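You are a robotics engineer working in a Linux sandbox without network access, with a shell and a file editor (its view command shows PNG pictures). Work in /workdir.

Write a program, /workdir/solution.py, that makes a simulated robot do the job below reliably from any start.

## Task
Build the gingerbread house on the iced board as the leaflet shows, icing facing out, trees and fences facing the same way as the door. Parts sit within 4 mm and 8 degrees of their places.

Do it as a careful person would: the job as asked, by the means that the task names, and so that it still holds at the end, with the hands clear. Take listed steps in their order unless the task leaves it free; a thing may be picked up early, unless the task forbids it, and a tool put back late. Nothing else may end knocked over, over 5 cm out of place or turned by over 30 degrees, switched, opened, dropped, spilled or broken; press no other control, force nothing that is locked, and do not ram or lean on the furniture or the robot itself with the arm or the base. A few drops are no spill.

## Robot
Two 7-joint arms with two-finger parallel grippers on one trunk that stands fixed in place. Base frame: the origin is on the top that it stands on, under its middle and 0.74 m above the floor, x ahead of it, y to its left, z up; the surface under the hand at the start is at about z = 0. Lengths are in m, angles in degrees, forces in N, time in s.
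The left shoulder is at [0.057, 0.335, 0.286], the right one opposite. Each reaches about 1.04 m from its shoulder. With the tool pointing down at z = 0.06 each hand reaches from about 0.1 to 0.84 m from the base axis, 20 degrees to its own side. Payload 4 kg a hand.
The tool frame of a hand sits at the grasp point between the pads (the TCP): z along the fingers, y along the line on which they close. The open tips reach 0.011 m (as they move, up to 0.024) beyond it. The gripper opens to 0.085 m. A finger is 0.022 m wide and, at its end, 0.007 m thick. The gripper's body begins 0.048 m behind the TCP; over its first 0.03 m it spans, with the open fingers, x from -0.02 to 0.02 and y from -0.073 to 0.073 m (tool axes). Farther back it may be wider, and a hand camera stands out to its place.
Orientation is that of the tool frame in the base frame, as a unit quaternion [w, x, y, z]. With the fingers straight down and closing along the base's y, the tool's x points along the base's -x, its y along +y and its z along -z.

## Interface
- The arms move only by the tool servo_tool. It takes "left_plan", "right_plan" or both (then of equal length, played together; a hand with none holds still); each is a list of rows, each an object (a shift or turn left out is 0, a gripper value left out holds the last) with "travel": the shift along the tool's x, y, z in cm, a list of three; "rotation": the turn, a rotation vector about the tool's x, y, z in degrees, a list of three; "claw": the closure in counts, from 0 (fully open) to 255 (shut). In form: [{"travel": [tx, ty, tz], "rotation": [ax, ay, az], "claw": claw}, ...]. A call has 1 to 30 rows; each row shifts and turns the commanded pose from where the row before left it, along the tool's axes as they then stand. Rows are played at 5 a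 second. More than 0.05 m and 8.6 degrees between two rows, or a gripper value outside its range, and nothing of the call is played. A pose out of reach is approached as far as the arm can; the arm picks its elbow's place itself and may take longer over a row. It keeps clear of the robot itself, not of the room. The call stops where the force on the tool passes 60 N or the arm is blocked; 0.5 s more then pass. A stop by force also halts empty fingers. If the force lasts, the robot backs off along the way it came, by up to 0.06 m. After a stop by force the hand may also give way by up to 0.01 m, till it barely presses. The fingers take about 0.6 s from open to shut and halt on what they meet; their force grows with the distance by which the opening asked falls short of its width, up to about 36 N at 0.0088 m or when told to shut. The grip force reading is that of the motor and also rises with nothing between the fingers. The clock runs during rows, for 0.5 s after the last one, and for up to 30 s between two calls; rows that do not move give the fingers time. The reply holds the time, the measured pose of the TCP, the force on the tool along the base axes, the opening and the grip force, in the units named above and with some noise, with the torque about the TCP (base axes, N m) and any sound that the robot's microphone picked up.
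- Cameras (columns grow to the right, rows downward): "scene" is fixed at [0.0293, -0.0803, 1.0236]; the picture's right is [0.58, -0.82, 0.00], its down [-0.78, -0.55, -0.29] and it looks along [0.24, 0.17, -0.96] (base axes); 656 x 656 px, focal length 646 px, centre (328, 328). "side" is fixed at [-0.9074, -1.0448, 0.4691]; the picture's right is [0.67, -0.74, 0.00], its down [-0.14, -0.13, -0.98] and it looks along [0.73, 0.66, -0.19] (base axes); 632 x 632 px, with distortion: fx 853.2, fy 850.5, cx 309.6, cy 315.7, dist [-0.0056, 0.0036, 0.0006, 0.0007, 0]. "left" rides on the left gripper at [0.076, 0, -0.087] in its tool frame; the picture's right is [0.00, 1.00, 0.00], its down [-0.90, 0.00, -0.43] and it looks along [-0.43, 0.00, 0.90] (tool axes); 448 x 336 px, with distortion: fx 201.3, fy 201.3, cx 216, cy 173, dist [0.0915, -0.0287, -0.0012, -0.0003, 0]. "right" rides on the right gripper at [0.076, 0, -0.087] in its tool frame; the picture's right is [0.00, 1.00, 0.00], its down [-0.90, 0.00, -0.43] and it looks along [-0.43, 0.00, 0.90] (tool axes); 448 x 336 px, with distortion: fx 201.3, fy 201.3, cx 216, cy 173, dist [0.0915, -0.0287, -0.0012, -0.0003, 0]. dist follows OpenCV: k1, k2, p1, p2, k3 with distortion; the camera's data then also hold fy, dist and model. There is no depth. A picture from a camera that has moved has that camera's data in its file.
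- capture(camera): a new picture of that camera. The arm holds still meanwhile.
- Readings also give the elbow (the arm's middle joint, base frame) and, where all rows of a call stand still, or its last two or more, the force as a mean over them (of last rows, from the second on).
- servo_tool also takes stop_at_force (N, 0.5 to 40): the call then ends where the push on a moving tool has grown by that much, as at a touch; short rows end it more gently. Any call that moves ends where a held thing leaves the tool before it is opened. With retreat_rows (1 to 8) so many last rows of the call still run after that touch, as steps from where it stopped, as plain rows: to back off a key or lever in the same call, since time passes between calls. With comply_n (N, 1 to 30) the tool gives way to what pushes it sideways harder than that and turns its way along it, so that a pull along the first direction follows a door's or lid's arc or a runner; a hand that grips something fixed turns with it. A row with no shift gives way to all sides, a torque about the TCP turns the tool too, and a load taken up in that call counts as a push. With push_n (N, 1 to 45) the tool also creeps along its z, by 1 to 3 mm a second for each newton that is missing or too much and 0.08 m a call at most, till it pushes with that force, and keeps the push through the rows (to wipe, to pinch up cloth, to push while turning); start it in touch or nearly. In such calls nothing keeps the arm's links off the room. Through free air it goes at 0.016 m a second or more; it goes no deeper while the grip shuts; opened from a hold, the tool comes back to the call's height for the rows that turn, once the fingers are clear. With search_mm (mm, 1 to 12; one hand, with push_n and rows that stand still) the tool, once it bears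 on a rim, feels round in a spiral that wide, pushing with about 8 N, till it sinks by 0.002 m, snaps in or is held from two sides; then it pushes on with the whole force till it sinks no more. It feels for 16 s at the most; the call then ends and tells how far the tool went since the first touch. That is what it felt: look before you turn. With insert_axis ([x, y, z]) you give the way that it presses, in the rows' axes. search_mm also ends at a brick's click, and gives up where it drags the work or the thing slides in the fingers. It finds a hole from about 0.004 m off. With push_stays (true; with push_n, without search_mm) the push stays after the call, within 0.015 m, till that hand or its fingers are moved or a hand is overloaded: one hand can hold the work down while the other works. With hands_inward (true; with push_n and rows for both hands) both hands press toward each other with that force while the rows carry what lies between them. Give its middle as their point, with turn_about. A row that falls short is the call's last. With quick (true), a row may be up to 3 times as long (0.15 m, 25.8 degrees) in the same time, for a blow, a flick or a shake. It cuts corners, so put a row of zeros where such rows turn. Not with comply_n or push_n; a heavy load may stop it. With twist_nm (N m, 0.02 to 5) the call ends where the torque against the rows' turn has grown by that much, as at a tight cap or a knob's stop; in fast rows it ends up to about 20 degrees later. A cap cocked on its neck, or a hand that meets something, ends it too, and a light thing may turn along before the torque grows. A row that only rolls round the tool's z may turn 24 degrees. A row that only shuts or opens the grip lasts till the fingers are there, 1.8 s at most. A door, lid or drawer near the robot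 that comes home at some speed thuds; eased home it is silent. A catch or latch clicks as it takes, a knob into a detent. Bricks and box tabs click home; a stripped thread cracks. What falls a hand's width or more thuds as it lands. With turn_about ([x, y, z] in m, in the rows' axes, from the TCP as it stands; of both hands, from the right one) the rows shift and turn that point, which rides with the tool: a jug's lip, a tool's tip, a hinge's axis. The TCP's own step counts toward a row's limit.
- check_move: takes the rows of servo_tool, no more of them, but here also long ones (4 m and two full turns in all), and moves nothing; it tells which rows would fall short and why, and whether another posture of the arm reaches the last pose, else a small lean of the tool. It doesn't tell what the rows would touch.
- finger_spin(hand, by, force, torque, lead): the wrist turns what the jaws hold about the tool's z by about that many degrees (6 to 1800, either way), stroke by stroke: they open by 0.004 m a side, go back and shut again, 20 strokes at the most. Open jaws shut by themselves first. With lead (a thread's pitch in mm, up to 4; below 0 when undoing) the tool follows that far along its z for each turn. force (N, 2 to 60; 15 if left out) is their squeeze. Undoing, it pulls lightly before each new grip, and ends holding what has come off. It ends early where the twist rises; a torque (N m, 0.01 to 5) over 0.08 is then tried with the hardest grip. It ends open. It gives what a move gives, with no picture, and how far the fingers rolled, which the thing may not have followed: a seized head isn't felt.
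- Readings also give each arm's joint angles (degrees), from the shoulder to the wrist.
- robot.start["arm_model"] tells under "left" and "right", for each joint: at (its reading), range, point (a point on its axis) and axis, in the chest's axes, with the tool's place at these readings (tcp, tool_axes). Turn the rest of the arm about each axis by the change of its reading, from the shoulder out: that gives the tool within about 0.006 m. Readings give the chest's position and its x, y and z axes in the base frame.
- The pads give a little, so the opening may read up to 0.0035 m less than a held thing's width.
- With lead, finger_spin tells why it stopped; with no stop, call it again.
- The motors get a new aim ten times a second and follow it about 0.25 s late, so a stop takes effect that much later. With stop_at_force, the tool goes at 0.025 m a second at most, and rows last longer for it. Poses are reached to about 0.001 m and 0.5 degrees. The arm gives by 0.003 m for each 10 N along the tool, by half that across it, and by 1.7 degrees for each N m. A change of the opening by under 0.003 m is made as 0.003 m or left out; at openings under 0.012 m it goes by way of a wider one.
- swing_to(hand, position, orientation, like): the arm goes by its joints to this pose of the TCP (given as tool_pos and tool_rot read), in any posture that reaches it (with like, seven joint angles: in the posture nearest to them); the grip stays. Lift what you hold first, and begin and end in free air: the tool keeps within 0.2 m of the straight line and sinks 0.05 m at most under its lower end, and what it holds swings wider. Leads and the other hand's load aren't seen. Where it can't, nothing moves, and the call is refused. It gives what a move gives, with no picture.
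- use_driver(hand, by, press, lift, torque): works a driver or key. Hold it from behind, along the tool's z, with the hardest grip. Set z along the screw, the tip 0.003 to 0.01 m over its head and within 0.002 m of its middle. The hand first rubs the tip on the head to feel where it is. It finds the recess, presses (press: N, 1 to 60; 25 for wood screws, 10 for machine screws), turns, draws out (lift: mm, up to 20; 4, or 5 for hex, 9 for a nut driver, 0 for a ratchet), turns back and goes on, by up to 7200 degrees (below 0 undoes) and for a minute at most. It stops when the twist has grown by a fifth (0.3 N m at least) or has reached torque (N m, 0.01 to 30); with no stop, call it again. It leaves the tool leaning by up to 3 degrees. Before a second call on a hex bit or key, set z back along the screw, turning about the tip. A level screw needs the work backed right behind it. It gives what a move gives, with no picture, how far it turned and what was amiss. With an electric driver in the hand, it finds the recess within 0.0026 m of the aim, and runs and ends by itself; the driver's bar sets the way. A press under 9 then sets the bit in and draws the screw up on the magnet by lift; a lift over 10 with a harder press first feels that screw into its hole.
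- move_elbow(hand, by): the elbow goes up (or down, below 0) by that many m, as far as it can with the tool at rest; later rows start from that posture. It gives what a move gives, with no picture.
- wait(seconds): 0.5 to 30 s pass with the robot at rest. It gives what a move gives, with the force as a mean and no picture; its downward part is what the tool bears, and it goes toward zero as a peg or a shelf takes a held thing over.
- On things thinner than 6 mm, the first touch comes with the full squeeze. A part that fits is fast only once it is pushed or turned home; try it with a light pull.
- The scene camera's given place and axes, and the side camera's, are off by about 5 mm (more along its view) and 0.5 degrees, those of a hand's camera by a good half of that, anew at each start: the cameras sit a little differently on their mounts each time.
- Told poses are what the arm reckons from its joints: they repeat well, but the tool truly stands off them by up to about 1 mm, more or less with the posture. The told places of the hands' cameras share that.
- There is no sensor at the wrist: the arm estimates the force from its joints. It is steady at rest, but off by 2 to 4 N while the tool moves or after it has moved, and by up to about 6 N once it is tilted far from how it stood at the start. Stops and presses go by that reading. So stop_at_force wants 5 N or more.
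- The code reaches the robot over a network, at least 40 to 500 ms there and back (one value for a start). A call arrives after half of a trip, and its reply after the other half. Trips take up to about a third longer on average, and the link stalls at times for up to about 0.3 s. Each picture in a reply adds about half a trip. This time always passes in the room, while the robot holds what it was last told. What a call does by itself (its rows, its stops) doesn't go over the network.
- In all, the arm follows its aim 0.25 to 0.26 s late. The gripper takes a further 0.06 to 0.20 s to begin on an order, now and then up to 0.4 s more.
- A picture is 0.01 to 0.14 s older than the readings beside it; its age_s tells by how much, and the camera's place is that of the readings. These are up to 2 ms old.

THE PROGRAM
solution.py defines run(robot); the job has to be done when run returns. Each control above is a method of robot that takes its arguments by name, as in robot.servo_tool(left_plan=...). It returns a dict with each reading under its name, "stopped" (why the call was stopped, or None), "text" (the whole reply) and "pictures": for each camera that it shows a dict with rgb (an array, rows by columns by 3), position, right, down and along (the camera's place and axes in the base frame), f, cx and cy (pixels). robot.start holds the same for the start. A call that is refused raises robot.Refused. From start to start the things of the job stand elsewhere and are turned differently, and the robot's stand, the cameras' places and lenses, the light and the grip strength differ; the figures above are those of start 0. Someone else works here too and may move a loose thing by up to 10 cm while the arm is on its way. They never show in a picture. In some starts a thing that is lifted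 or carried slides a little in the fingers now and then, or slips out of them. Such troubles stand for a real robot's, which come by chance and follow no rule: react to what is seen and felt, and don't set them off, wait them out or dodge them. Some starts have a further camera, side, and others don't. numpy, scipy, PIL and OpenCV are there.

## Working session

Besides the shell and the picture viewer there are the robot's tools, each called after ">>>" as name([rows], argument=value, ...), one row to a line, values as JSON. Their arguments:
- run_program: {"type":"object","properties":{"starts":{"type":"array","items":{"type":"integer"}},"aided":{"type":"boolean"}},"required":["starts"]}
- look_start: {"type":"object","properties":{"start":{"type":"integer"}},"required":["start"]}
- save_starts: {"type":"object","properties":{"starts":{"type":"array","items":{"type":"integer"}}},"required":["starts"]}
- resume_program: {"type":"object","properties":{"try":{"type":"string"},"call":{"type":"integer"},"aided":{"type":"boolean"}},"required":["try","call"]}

Start 0 reads:
time: 0.0
left_tool_pos: [0.4776, 0.2588, 0.2979]
left_tool_rot: [0.0, 0.0, 1.0, 0.0]
left_wrist_force: [0.0, 0.0, 0.0]
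left_ft_torque: [0.0, 0.0, 0.0]
left_finger_gap: 0.0853
left_finger_force: 0.1
left_joint angles: [-30.1, 28.0, -61.7, 87.1, 24.8, 79.8, 146.7]
left_elbow: [0.2222, 0.434, 0.6599]
right_tool_pos: [0.5362, -0.0858, 0.288]
right_tool_rot: [0.001, 0.001, 1.0, 0.0]
right_wrist_force: [0.0, 0.0, 0.0]
right_ft_torque: [0.0, 0.0, 0.0]
right_finger_gap: 0.0853
right_finger_force: 0.1
right_joint angles: [11.2, 35.6, -31.3, 65.2, 17.8, 83.7, 140.4]
right_elbow: [0.2991, -0.2889, 0.63]
chest position: [-0.0, 0.0001, 0.2858]
chest axes: [[1.0, 0.0, 0.0], [0.0, 1.0, 0.0], [0.0, 0.0, 1.0]]
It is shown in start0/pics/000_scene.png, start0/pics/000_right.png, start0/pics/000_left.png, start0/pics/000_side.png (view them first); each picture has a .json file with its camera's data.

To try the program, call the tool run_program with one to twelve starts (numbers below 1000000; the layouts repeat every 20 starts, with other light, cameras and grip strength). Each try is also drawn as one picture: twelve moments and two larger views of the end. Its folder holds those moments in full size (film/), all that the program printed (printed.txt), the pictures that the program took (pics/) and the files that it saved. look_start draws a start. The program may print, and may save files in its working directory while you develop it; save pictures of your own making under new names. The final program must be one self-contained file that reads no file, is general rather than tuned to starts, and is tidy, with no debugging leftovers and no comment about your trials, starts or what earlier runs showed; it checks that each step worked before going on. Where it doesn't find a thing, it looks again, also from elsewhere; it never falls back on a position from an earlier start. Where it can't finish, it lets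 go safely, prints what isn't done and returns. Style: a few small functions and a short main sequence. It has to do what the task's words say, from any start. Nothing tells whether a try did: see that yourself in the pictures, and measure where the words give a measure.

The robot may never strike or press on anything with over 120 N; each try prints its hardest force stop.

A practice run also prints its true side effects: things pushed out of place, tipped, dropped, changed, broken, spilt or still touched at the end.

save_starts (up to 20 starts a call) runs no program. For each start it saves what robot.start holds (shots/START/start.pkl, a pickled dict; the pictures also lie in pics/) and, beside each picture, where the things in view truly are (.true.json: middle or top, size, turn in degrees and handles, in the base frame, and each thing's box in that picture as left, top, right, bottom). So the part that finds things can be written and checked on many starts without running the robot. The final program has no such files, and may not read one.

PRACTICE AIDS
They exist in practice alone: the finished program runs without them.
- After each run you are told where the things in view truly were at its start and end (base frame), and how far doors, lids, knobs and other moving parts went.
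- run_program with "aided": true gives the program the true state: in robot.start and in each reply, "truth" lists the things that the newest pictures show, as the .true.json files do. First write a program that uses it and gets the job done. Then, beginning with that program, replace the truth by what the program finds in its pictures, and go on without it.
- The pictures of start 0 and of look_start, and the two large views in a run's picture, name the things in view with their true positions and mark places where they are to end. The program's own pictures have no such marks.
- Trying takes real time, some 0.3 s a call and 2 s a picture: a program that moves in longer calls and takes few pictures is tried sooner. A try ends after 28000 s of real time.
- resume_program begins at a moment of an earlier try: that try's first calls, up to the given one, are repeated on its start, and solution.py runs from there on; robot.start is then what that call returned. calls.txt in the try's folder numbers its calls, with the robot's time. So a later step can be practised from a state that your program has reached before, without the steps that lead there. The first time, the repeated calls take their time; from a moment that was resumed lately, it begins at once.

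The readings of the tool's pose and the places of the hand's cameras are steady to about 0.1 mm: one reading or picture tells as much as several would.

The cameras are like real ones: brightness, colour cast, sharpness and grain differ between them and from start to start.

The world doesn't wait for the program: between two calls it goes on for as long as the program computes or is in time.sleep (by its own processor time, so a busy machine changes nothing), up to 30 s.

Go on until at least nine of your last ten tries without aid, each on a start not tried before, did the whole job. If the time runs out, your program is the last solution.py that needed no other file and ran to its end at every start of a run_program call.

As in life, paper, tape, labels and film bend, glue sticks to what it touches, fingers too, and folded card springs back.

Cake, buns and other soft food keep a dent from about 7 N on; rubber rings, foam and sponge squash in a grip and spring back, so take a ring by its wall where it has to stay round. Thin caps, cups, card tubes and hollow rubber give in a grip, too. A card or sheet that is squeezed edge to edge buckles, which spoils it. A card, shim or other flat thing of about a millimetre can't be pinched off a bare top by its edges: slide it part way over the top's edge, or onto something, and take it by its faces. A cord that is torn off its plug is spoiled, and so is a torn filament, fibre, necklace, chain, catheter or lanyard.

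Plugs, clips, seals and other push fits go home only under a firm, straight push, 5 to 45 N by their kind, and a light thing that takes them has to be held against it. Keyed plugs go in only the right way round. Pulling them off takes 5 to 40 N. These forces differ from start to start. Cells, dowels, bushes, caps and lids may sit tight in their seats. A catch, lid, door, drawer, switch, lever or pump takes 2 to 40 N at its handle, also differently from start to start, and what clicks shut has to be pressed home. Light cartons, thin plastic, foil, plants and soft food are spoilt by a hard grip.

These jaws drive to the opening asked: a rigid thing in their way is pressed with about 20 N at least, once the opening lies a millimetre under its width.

```bash
cd /workdir; ls -laR . | head -60; for f in start0/pics/*.json; do echo $f; cat $f; echo; done; nproc; python3 -c "import sys,numpy,scipy,cv2,PIL;print(sys.version,numpy.__version__,scipy.__version__,cv2.__version__,PIL.__version__)"
```

```text
.:
total 16
drwxr-xr-x  4 agent agent 4096 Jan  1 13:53 .
drwxr-xr-x 22 root  root  4096 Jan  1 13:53 ..
drwxr-xr-x  2 agent agent 4096 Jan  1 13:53 pics
drwxr-xr-x  3 agent agent 4096 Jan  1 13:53 start0

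./pics:
total 8
drwxr-xr-x 2 agent agent 4096 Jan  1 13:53 .
drwxr-xr-x 4 agent agent 4096 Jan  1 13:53 ..

./start0:
total 12
drwxr-xr-x 3 agent agent 4096 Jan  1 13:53 .
drwxr-xr-x 4 agent agent 4096 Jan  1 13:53 ..
drwxr-xr-x 2 agent agent 4096 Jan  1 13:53 pics

./start0/pics:
total 1660
drwxr-xr-x 2 agent agent   4096 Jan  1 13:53 .
drwxr-xr-x 3 agent agent   4096 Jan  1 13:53 ..
-rw-r--r-- 1 agent agent    277 Jan  1  1970 000_left.json
-rw-r--r-- 1 agent agent 210554 Jan  1  1970 000_left.png
-rw-r--r-- 1 agent agent    276 Jan  1  1970 000_right.json
-rw-r--r-- 1 agent agent 207878 Jan  1  1970 000_right.png
-rw-r--r-- 1 agent agent    195 Jan  1  1970 000_scene.json
-rw-r--r-- 1 agent agent 641432 Jan  1  1970 000_scene.png
-rw-r--r-- 1 agent agent    276 Jan  1  1970 000_side.json
-rw-r--r-- 1 agent agent 608937 Jan  1  1970 000_side.png
start0/pics/000_left.json
{"position": [0.4012, 0.2589, 0.3851], "right": [0.0009, 1.0, -0.0014], "down": [0.9024, -0.0002, 0.4308], "along": [0.4308, -0.0017, -0.9024], "f": 201.3, "cx": 216.0, "cy": 173.0, "fy": 201.3, "dist": [0.0915, -0.0287, -0.0012, -0.0003, 0], "model": "radial", "age_s": 0.014}
start0/pics/000_right.json
{"position": [0.4597, -0.0862, 0.3748], "right": [0.0025, 1.0, -0.0019], "down": [0.9019, -0.0015, 0.432], "along": [0.432, -0.0028, -0.9019], "f": 201.3, "cx": 216.0, "cy": 173.0, "fy": 201.3, "dist": [0.0915, -0.0287, -0.0012, -0.0003, 0], "model": "radial", "age_s": 0.038}
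start0/pics/000_scene.json
{"position": [0.0293, -0.0803, 1.0236], "right": [0.5752, -0.818, 0.0], "down": [-0.7821, -0.55, -0.293], "along": [0.2397, 0.1685, -0.9561], "f": 646.0, "cx": 328.0, "cy": 328.0, "age_s": 0.043}
start0/pics/000_side.json
{"position": [-0.9074, -1.0448, 0.4691], "right": [0.6702, -0.7422, 0.0], "down": [-0.14, -0.1264, -0.9821], "along": [0.7288, 0.6582, -0.1886], "f": 853.2, "cx": 309.6, "cy": 315.7, "fy": 850.5, "dist": [-0.0056, 0.0036, 0.0006, 0.0007, 0], "model": "radial", "age_s": 0.031}
2
3.13.15 (main, Aug  5 2026, 12:25:43) [GCC 15.3.0] 2.3.5 1.16.1 4.12.0 12.3.0
```

View /workdir/start0/pics/000_scene.png

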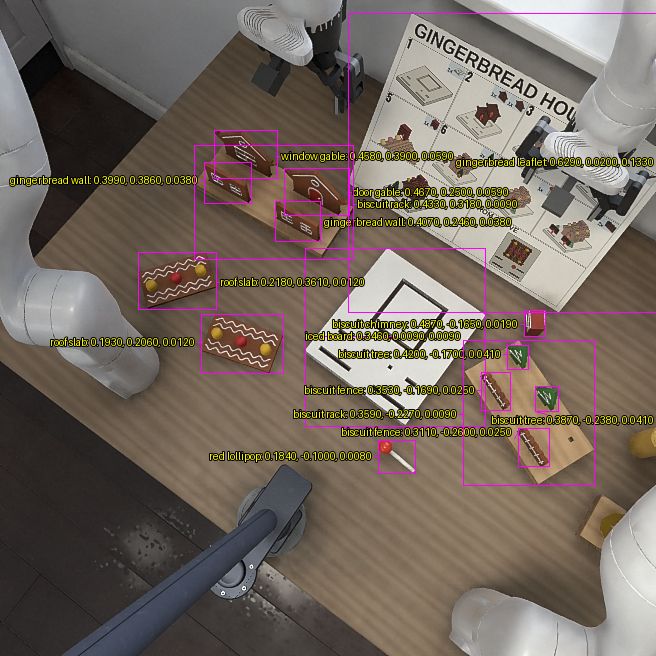

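View /workdir/start0/pics/000_right.png

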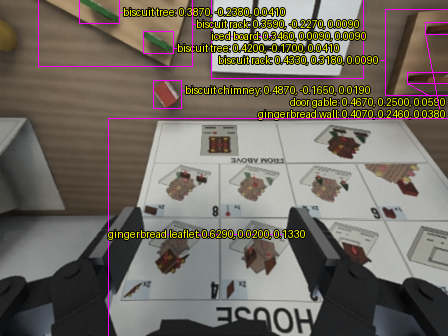

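View /workdir/start0/pics/000_left.png

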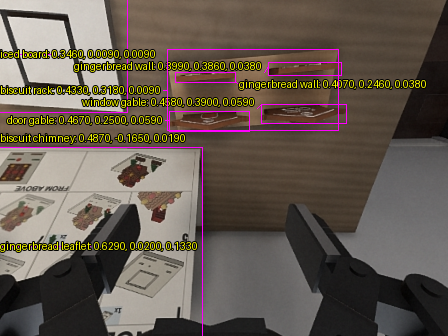

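View /workdir/start0/pics/000_side.png

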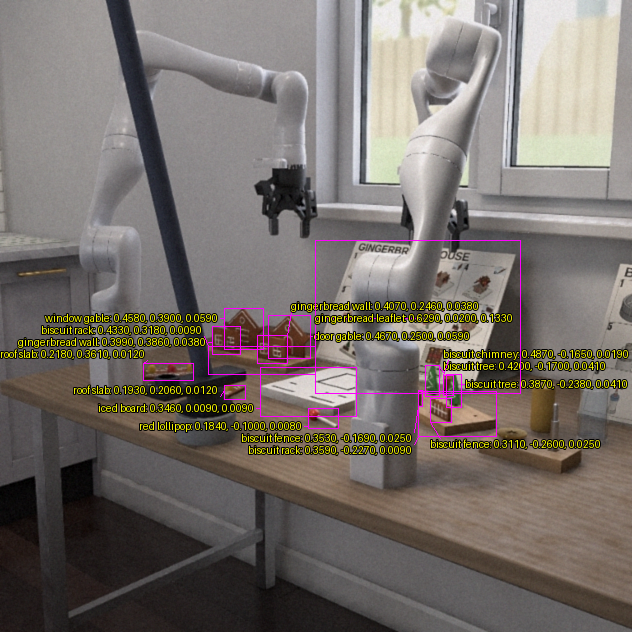

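>>> save_starts(starts=[0,1,2,3,4,5,6,7,8,9,10,11,12,13,14,15,16,17,18,19])

```text
shots/0: start.pkl, pics/000_scene.true.json, pics/000_right.true.json, pics/000_left.true.json, pics/000_side.true.json
shots/1: start.pkl, pics/000_scene.true.json, pics/000_right.true.json, pics/000_left.true.json, pics/000_side.true.json
shots/2: start.pkl, pics/000_scene.true.json, pics/000_right.true.json, pics/000_left.true.json, pics/000_side.true.json
shots/3: start.pkl, pics/000_scene.true.json, pics/000_right.true.json, pics/000_left.true.json, pics/000_side.true.json
shots/4: start.pkl, pics/000_scene.true.json, pics/000_right.true.json, pics/000_left.true.json, pics/000_side.true.json
shots/5: start.pkl, pics/000_scene.true.json, pics/000_right.true.json, pics/000_left.true.json, pics/000_side.true.json
shots/6: start.pkl, pics/000_scene.true.json, pics/000_right.true.json, pics/000_left.true.json, pics/000_side.true.json
shots/7: start.pkl, pics/000_scene.true.json, pics/000_right.true.json, pics/000_left.true.json, pics/000_side.true.json
shots/8: start.pkl, pics/000_scene.true.json, pics/000_right.true.json, pics/000_left.true.json, pics/000_side.true.json
shots/9: start.pkl, pics/000_scene.true.json, pics/000_right.true.json, pics/000_left.true.json, pics/000_side.true.json
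shots/10: start.pkl, pics/000_scene.true.json, pics/000_right.true.json, pics/000_left.true.json, pics/000_side.true.json
shots/11: start.pkl, pics/000_scene.true.json, pics/000_right.true.json, pics/000_left.true.json, pics/000_side.true.json
shots/12: start.pkl, pics/000_scene.true.json, pics/000_right.true.json, pics/000_left.true.json, pics/000_side.true.json
shots/13: start.pkl, pics/000_scene.true.json, pics/000_right.true.json, pics/000_left.true.json, pics/000_side.true.json
shots/14: start.pkl, pics/000_scene.true.json, pics/000_right.true.json, pics/000_left.true.json, pics/000_side.true.json
shots/15: start.pkl, pics/000_scene.true.json, pics/000_right.true.json, pics/000_left.true.json, pics/000_side.true.json
shots/16: start.pkl, pics/000_scene.true.json, pics/000_right.true.json, pics/000_left.true.json, pics/000_side.true.json
shots/17: start.pkl, pics/000_scene.true.json, pics/000_right.true.json, pics/000_left.true.json, pics/000_side.true.json
shots/18: start.pkl, pics/000_scene.true.json, pics/000_right.true.json, pics/000_left.true.json, pics/000_side.true.json
shots/19: start.pkl, pics/000_scene.true.json, pics/000_right.true.json, pics/000_left.true.json, pics/000_side.true.json
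```

```bash
cd /workdir; ls shots/0 shots/0/pics; cat shots/0/pics/000_scene.true.json; python3 -c "
import pickle
s=pickle.load(open('shots/0/start.pkl','rb'))
for k,v in s.items():
    if k=='pictures':
        for c,p in v.items(): print(c,{a:(b.shape if hasattr(b,'shape') and a=='rgb' else b) for a,b in p.items()})
    else: print(k,':',v)
"
```

```text
shots/0:
pics
start.pkl

shots/0/pics:
000_left.json
000_left.png
000_left.true.json
000_right.json
000_right.png
000_right.true.json
000_scene.json
000_scene.png
000_scene.true.json
000_side.json
000_side.png
000_side.true.json
{"time_s": 0.0, "things": [{"name": "iced board", "centre": [0.346, 0.009, 0.009], "size": [0.196, 0.224, 0.018], "yaw": -93.0, "tilt": 0, "foot_top_z": [0.0, 0.018], "box": [305, 248, 485, 426]}, {"name": "door gable", "centre": [0.467, 0.25, 0.059], "size": [0.123, 0.007, 0.105], "yaw": -86.0, "tilt": 0, "foot_top_z": [0.006, 0.111], "box": [284, 168, 349, 215]}, {"name": "window gable", "centre": [0.458, 0.39, 0.059], "size": [0.123, 0.007, 0.105], "yaw": -86.0, "tilt": 0, "foot_top_z": [0.006, 0.111], "box": [214, 130, 277, 178]}, {"name": "gingerbread wall", "centre": [0.399, 0.386, 0.038], "size": [0.082, 0.007, 0.064], "yaw": -86.0, "tilt": 0, "foot_top_z": [0.006, 0.07], "box": [204, 162, 251, 203]}, {"name": "biscuit tree", "centre": [0.42, -0.17, 0.041], "size": [0.042, 0.007, 0.07], "yaw": -115.0, "tilt": 0, "foot_top_z": [0.006, 0.076], "box": [507, 345, 528, 369]}, {"name": "biscuit fence", "centre": [0.353, -0.169, 0.025], "size": [0.06, 0.007, 0.038], "yaw": -115.0, "tilt": 0, "foot_top_z": [0.006, 0.044], "box": [481, 372, 510, 410]}, {"name": "gingerbread wall", "centre": [0.407, 0.246, 0.038], "size": [0.082, 0.007, 0.064], "yaw": -86.0, "tilt": 0, "foot_top_z": [0.006, 0.07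], "box": [275, 201, 320, 241]}, {"name": "biscuit tree", "centre": [0.387, -0.238, 0.041], "size": [0.042, 0.007, 0.07], "yaw": -115.0, "tilt": 0, "foot_top_z": [0.006, 0.076], "box": [535, 386, 558, 411]}, {"name": "biscuit fence", "centre": [0.311, -0.26, 0.025], "size": [0.06, 0.007, 0.038], "yaw": -115.0, "tilt": 0, "foot_top_z": [0.006, 0.044], "box": [518, 428, 549, 466]}, {"name": "red lollipop", "centre": [0.184, -0.1, 0.008], "size": [0.022, 0.022, 0.068], "yaw": 176.0, "tilt": 82, "foot_top_z": [-0.008, 0.023], "box": [378, 440, 415, 473]}, {"name": "roof slab", "centre": [0.218, 0.361, 0.012], "size": [0.066, 0.118, 0.024], "yaw": -126.0, "tilt": 0, "foot_top_z": [0.0, 0.024], "box": [138, 252, 216, 309]}, {"name": "roof slab", "centre": [0.193, 0.206, 0.012], "size": [0.066, 0.118, 0.024], "yaw": -164.0, "tilt": 0, "foot_top_z": [0.0, 0.024], "box": [201, 314, 283, 373]}, {"name": "biscuit chimney", "centre": [0.487, -0.165, 0.019], "size": [0.032, 0.022, 0.038], "yaw": -147.0, "tilt": 0, "foot_top_z": [0.0, 0.038], "box": [524, 310, 545, 336]}, {"name": "gingerbread leaflet", "centre": [0.629, 0.02, 0.133], "size": [0.42, 0.193, 0.265], "yaw": -90.0, "tilt": 0, "foot_top_z": [0.0, 0.265], "box": [348, 13, 656, 312]}, {"name": "biscuit rack", "centre": [0.433, 0.318, 0.009], "size": [0.26, 0.104, 0.018], "yaw": -86.0, "tilt": 0, "foot_top_z": [0.0, 0.018], "box": [194, 145, 353, 259]}, {"name": "biscuit rack", "centre": [0.359, -0.227, 0.009], "size": [0.2, 0.104, 0.018], "yaw": -115.0, "tilt": 0, "foot_top_z": [0.0, 0.018], "box": [463, 340, 594, 485]}]}stopped : None
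text : time: 0.0
left_tool_pos: [0.4776, 0.2588, 0.2979]
left_tool_rot: [0.0, 0.0, 1.0, 0.0]
left_wrist_force: [0.0, 0.0, 0.0]
left_ft_torque: [0.0, 0.0, 0.0]
left_finger_gap: 0.0853
left_finger_force: 0.1
left_joint angles: [-30.1, 28.0, -61.7, 87.1, 24.8, 79.8, 146.7]
left_elbow: [0.2222, 0.434, 0.6599]
right_tool_pos: [0.5362, -0.0858, 0.288]
right_tool_rot: [0.001, 0.001, 1.0, 0.0]
right_wrist_force: [0.0, 0.0, 0.0]
right_ft_torque: [0.0, 0.0, 0.0]
right_finger_gap: 0.0853
right_finger_force: 0.1
right_joint angles: [11.2, 35.6, -31.3, 65.2, 17.8, 83.7, 140.4]
right_elbow: [0.2991, -0.2889, 0.63]
chest position: [-0.0, 0.0001, 0.2858]
chest axes: [[1.0, 0.0, 0.0], [0.0, 1.0, 0.0], [0.0, 0.0, 1.0]]
time : 0.0
left_tool_pos : [0.4776, 0.2588, 0.2979]
left_tool_rot : [0.0, 0.0, 1.0, 0.0]
left_wrist_force : [0.0, 0.0, 0.0]
left_ft_torque : [0.0, 0.0, 0.0]
left_finger_gap : 0.0853
left_finger_force : 0.1
left_joint angles : [-30.1, 28.0, -61.7, 87.1, 24.8, 79.8, 146.7]
left_elbow : [0.2222, 0.434, 0.6599]
right_tool_pos : [0.5362, -0.0858, 0.288]
right_tool_rot : [0.001, 0.001, 1.0, 0.0]
right_wrist_force : [0.0, 0.0, 0.0]
right_ft_torque : [0.0, 0.0, 0.0]
right_finger_gap : 0.0853
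right_finger_force : 0.1
right_joint angles : [11.2, 35.6, -31.3, 65.2, 17.8, 83.7, 140.4]
right_elbow : [0.2991, -0.2889, 0.63]
chest position : [-0.0, 0.0001, 0.2858]
chest axes : [[1.0, 0.0, 0.0], [0.0, 1.0, 0.0], [0.0, 0.0, 1.0]]
scene {'position': array([ 0.0293, -0.0803,  1.0236]), 'right': array([ 0.5752, -0.818 ,  0.    ]), 'down': array([-0.7821, -0.55  , -0.293 ]), 'along': array([ 0.2397,  0.1685, -0.9561]), 'f': 646.0, 'cx': 328.0, 'cy': 328.0, 'age_s': 0.043, 'rgb': (656, 656, 3)}
right {'position': array([ 0.4597, -0.0862,  0.3748]), 'right': array([ 0.0025,  1.    , -0.0019]), 'down': array([ 0.9019, -0.0015,  0.432 ]), 'along': array([ 0.432 , -0.0028, -0.9019]), 'f': 201.3, 'cx': 216.0, 'cy': 173.0, 'fy': 201.3, 'dist': array([ 0.0915, -0.0287, -0.0012, -0.0003,  0.    ]), 'model': 'radial', 'age_s': 0.038, 'rgb': (336, 448, 3)}
left {'position': array([0.4012, 0.2589, 0.3851]), 'right': array([ 9.0e-04,  1.0e+00, -1.4e-03]), 'down': array([ 9.024e-01, -2.000e-04,  4.308e-01]), 'along': array([ 0.4308, -0.0017, -0.9024]), 'f': 201.3, 'cx': 216.0, 'cy': 173.0, 'fy': 201.3, 'dist': array([ 0.0915, -0.0287, -0.0012, -0.0003,  0.    ]), 'model': 'radial', 'age_s': 0.014, 'rgb': (336, 448, 3)}
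side {'position': array([-0.9074, -1.0448,  0.4691]), 'right': array([ 0.6702, -0.7422,  0.    ]), 'down': array([-0.14  , -0.1264, -0.9821]), 'along': array([ 0.7288,  0.6582, -0.1886]), 'f': 853.2, 'cx': 309.6, 'cy': 315.7, 'fy': 850.5, 'dist': array([-0.0056,  0.0036,  0.0006,  0.0007,  0.    ]), 'model': 'radial', 'age_s': 0.031, 'rgb': (632, 632, 3)}
arm_model : {'left': {'at': [-30.1, 27.95, -61.73, 87.09, 24.8, 79.8, 146.74], 'range': [[-175.0, 175.0], [-126.0, 126.0], [-175.0, 175.0], [2.0, 145.0], [-175.0, 175.0], [-117.0, 117.0], [-175.0, 175.0]], 'point': [[0.06, 0.33, -0.1283], [0.0573, 0.3347, 0.0], [0.1394, 0.3896, 0.1859], [0.222, 0.434, 0.3743], [0.3908, 0.3164, 0.3401], [0.4779, 0.2591, 0.3214], [0.4778, 0.259, 0.1539]], 'axis': [[0.0, 0.0, -1.0], [-0.5015, 0.8651, 0.0], [0.4055, 0.2351, 0.8833], [0.4356, 0.7999, -0.4129], [0.8232, -0.5395, -0.1768], [0.5481, 0.8364, 0.0], [0.0001, -0.0001, -1.0]], 'slides': [False, False, False, False, False, False, False], 'tcp': [0.4778, 0.2589, 0.0119], 'tool_axes': [[-1.0, -0.0004, -0.0001], [-0.0004, 1.0, -0.0001], [0.0001, -0.0001, -1.0]]}, 'right': {'at': [11.17, 35.56, -31.33, 65.2, 17.8, 83.67, 140.41], 'range': [[-175.0, 175.0], [-126.0, 126.0], [-175.0, 175.0], [2.0, 145.0], [-175.0, 175.0], [-117.0, 117.0], [-175.0, 175.0]], 'point': [[0.06, -0.33, -0.1283], [0.061, -0.3353, 0.0], [0.1823, -0.3178, 0.1712], [0.2986, -0.2893, 0.3443], [0.4547, -0.1527, 0.3233], [0.5358, -0.0855, 0.3117], [0.536, -0.0855, 0.1443]], 'axis': [[0.0, 0.0, 1.0], [-0.1937, 0.9811, 0.0], [-0.5705, -0.1126, -0.8135], [-0.5805, 0.756, 0.3024], [-0.7667, -0.6325, 0.1097], [-0.6365, 0.7713, -0.0016], [-0.0015, 0.0008, 1.0]], 'slides': [False, False, False, False, False, False, False], 'tcp': [0.5362, -0.0856, 0.0022], 'tool_axes': [[-1.0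, 0.0009, -0.0015], [0.0009, 1.0, -0.0008], [0.0015, -0.0008, -1.0]]}}
```

```bash
cd /workdir; mkdir -p v; python3 -c "
import pickle,cv2,numpy as np
ims=[]
for i in range(20):
    s=pickle.load(open(f'shots/{i}/start.pkl','rb'))
    im=s['pictures']['scene']['rgb'][:,:,::-1].copy()
    print(i,im.shape,list(s['pictures']),s['pictures']['scene']['position'],s['pictures']['scene']['f'],s['pictures']['left']['f'],s['pictures']['left']['rgb'].shape,s['left_tool_pos'],s['right_tool_pos'],s['chest position'])
    im=cv2.resize(im,(656,656))
    cv2.putText(im,str(i),(10,30),0,1,(0,255,255),2)
    ims.append(im)
for k in range(0,20,4):
    cv2.imwrite(f'v/m{k}.png',np.vstack([np.hstack(ims[k:k+2]),np.hstack(ims[k+2:k+4])]))
s=pickle.load(open(f'shots/0/start.pkl','rb'))
cv2.imwrite('v/a.png',cv2.resize(s['pictures']['scene']['rgb'][0:500,130:656,::-1],None,fx=2.6,fy=2.6,interpolation=cv2.INTER_CUBIC))
"
```

```text
0 (656, 656, 3) ['scene', 'right', 'left', 'side'] [ 0.0293 -0.0803  1.0236] 646.0 201.3 (336, 448, 3) [0.4776, 0.2588, 0.2979] [0.5362, -0.0858, 0.288] [-0.0, 0.0001, 0.2858]
1 (656, 656, 3) ['scene', 'right', 'left', 'side'] [0.1957 0.0622 1.0816] 762.4 201.3 (336, 448, 3) [0.5434, 0.0013, 0.316] [0.4767, -0.407, 0.2539] [-0.0, 0.0001, 0.2858]
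2 (656, 656, 3) ['scene', 'right', 'left', 'side'] [-0.0139  0.036   1.0112] 687.4 201.3 (336, 448, 3) [0.4557, 0.0583, 0.2748] [0.4006, -0.3674, 0.329] [-0.0, 0.0001, 0.286]
3 (656, 656, 3) ['scene', 'right', 'left', 'side'] [-0.0417 -0.5081  0.8696] 613.1 201.3 (336, 448, 3) [0.4447, 0.1174, 0.3035] [0.4662, -0.2794, 0.2907] [-0.0, -0.0001, 0.2858]
4 (656, 656, 3) ['scene', 'right', 'left', 'side'] [ 0.0731 -0.0728  1.0561] 611.9 201.3 (336, 448, 3) [0.4422, 0.1261, 0.299] [0.5012, -0.2097, 0.2892] [0.0, -0.0002, 0.2859]
5 (656, 656, 3) ['scene', 'right', 'left', 'side'] [0.1398 0.0425 1.0147] 663.2 201.3 (336, 448, 3) [0.4999, 0.213, 0.2559] [0.5019, -0.209, 0.2628] [-0.0, 0.0003, 0.2859]
6 (656, 656, 3) ['scene', 'right', 'left', 'side'] [0.1971 0.0316 1.0862] 647.9 201.3 (336, 448, 3) [0.436, 0.1457, 0.3271] [0.5041, -0.205, 0.2611] [0.0002, 0.0, 0.2858]
7 (656, 656, 3) ['scene', 'right', 'left', 'side'] [ 0.0341 -0.014   1.0538] 585.0 201.3 (336, 448, 3) [0.509, 0.3653, 0.2866] [0.4549, -0.0673, 0.2571] [-0.0, -0.0002, 0.2858]
8 (656, 656, 3) ['scene', 'right', 'left', 'side'] [-0.0465 -0.3029  1.3743] 853.2 201.3 (336, 448, 3) [0.4572, 0.051, 0.2654] [0.4653, -0.2802, 0.2437] [-0.0, -0.0001, 0.2857]
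9 (656, 656, 3) ['scene', 'right', 'left', 'side'] [ 0.0316 -0.0309  1.0516] 669.6 201.3 (336, 448, 3) [0.4409, 0.129, 0.3134] [0.47, -0.2731, 0.3342] [0.0001, -0.0002, 0.2858]
10 (656, 656, 3) ['scene', 'right', 'left', 'side'] [0.1189 0.1115 1.0639] 685.4 201.3 (336, 448, 3) [0.4196, 0.1888, 0.3398] [0.5421, -0.3027, 0.2404] [0.0, -0.0, 0.2858]
11 (656, 656, 3) ['scene', 'right', 'left', 'side'] [0.1203 0.2368 0.9965] 651.9 201.3 (336, 448, 3) [0.4644, 0.2824, 0.2698] [0.4522, -0.0833, 0.305] [-0.0, -0.0, 0.2858]
12 (656, 656, 3) ['scene', 'right', 'left', 'side'] [-0.0873  0.0555  1.031 ] 695.9 201.3 (336, 448, 3) [0.428, 0.4581, 0.2972] [0.3728, 0.0504, 0.2769] [-0.0001, 0.0001, 0.2859]
13 (656, 656, 3) ['scene', 'right', 'left', 'side'] [0.07   0.0986 1.0722] 634.7 201.3 (336, 448, 3) [0.431, 0.1604, 0.3075] [0.484, -0.2479, 0.2856] [-0.0001, -0.0, 0.2859]
14 (656, 656, 3) ['scene', 'right', 'left', 'side'] [-0.1192  0.0991  1.0545] 747.5 201.3 (336, 448, 3) [0.4194, 0.4036, 0.3395] [0.3763, 0.0098, 0.2575] [0.0001, 0.0002, 0.2859]
15 (656, 656, 3) ['scene', 'right', 'left', 'side'] [-0.0688  0.0992  1.3219] 901.2 201.3 (336, 448, 3) [0.4543, 0.0703, 0.2509] [0.4502, -0.3056, 0.3291] [0.0002, 0.0001, 0.2859]
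16 (656, 656, 3) ['scene', 'right', 'left', 'side'] [ 0.1192 -0.1907  1.0017] 731.0 201.3 (336, 448, 3) [0.4408, 0.1302, 0.2466] [0.483, -0.2504, 0.2396] [-0.0002, 0.0001, 0.2858]
17 (656, 656, 3) ['scene', 'right', 'left', 'side'] [-0.0191 -0.0144  1.0767] 715.7 201.3 (336, 448, 3) [0.477, 0.2599, 0.261] [0.4346, -0.1494, 0.2956] [0.0001, 0.0001, 0.2858]
18 (656, 656, 3) ['scene', 'right', 'left', 'side'] [ 0.1035 -0.0453  1.038 ] 652.6 201.3 (336, 448, 3) [0.5393, 0.0641, 0.3335] [0.4432, -0.3159, 0.2816] [0.0001, -0.0001, 0.2858]
19 (656, 656, 3) ['scene', 'right', 'left', 'side'] [ 0.0477 -0.0858  1.0471] 607.6 201.3 (336, 448, 3) [0.4323, 0.1563, 0.3389] [0.4288, -0.1666, 0.2828] [-0.0, -0.0003, 0.2857]
```

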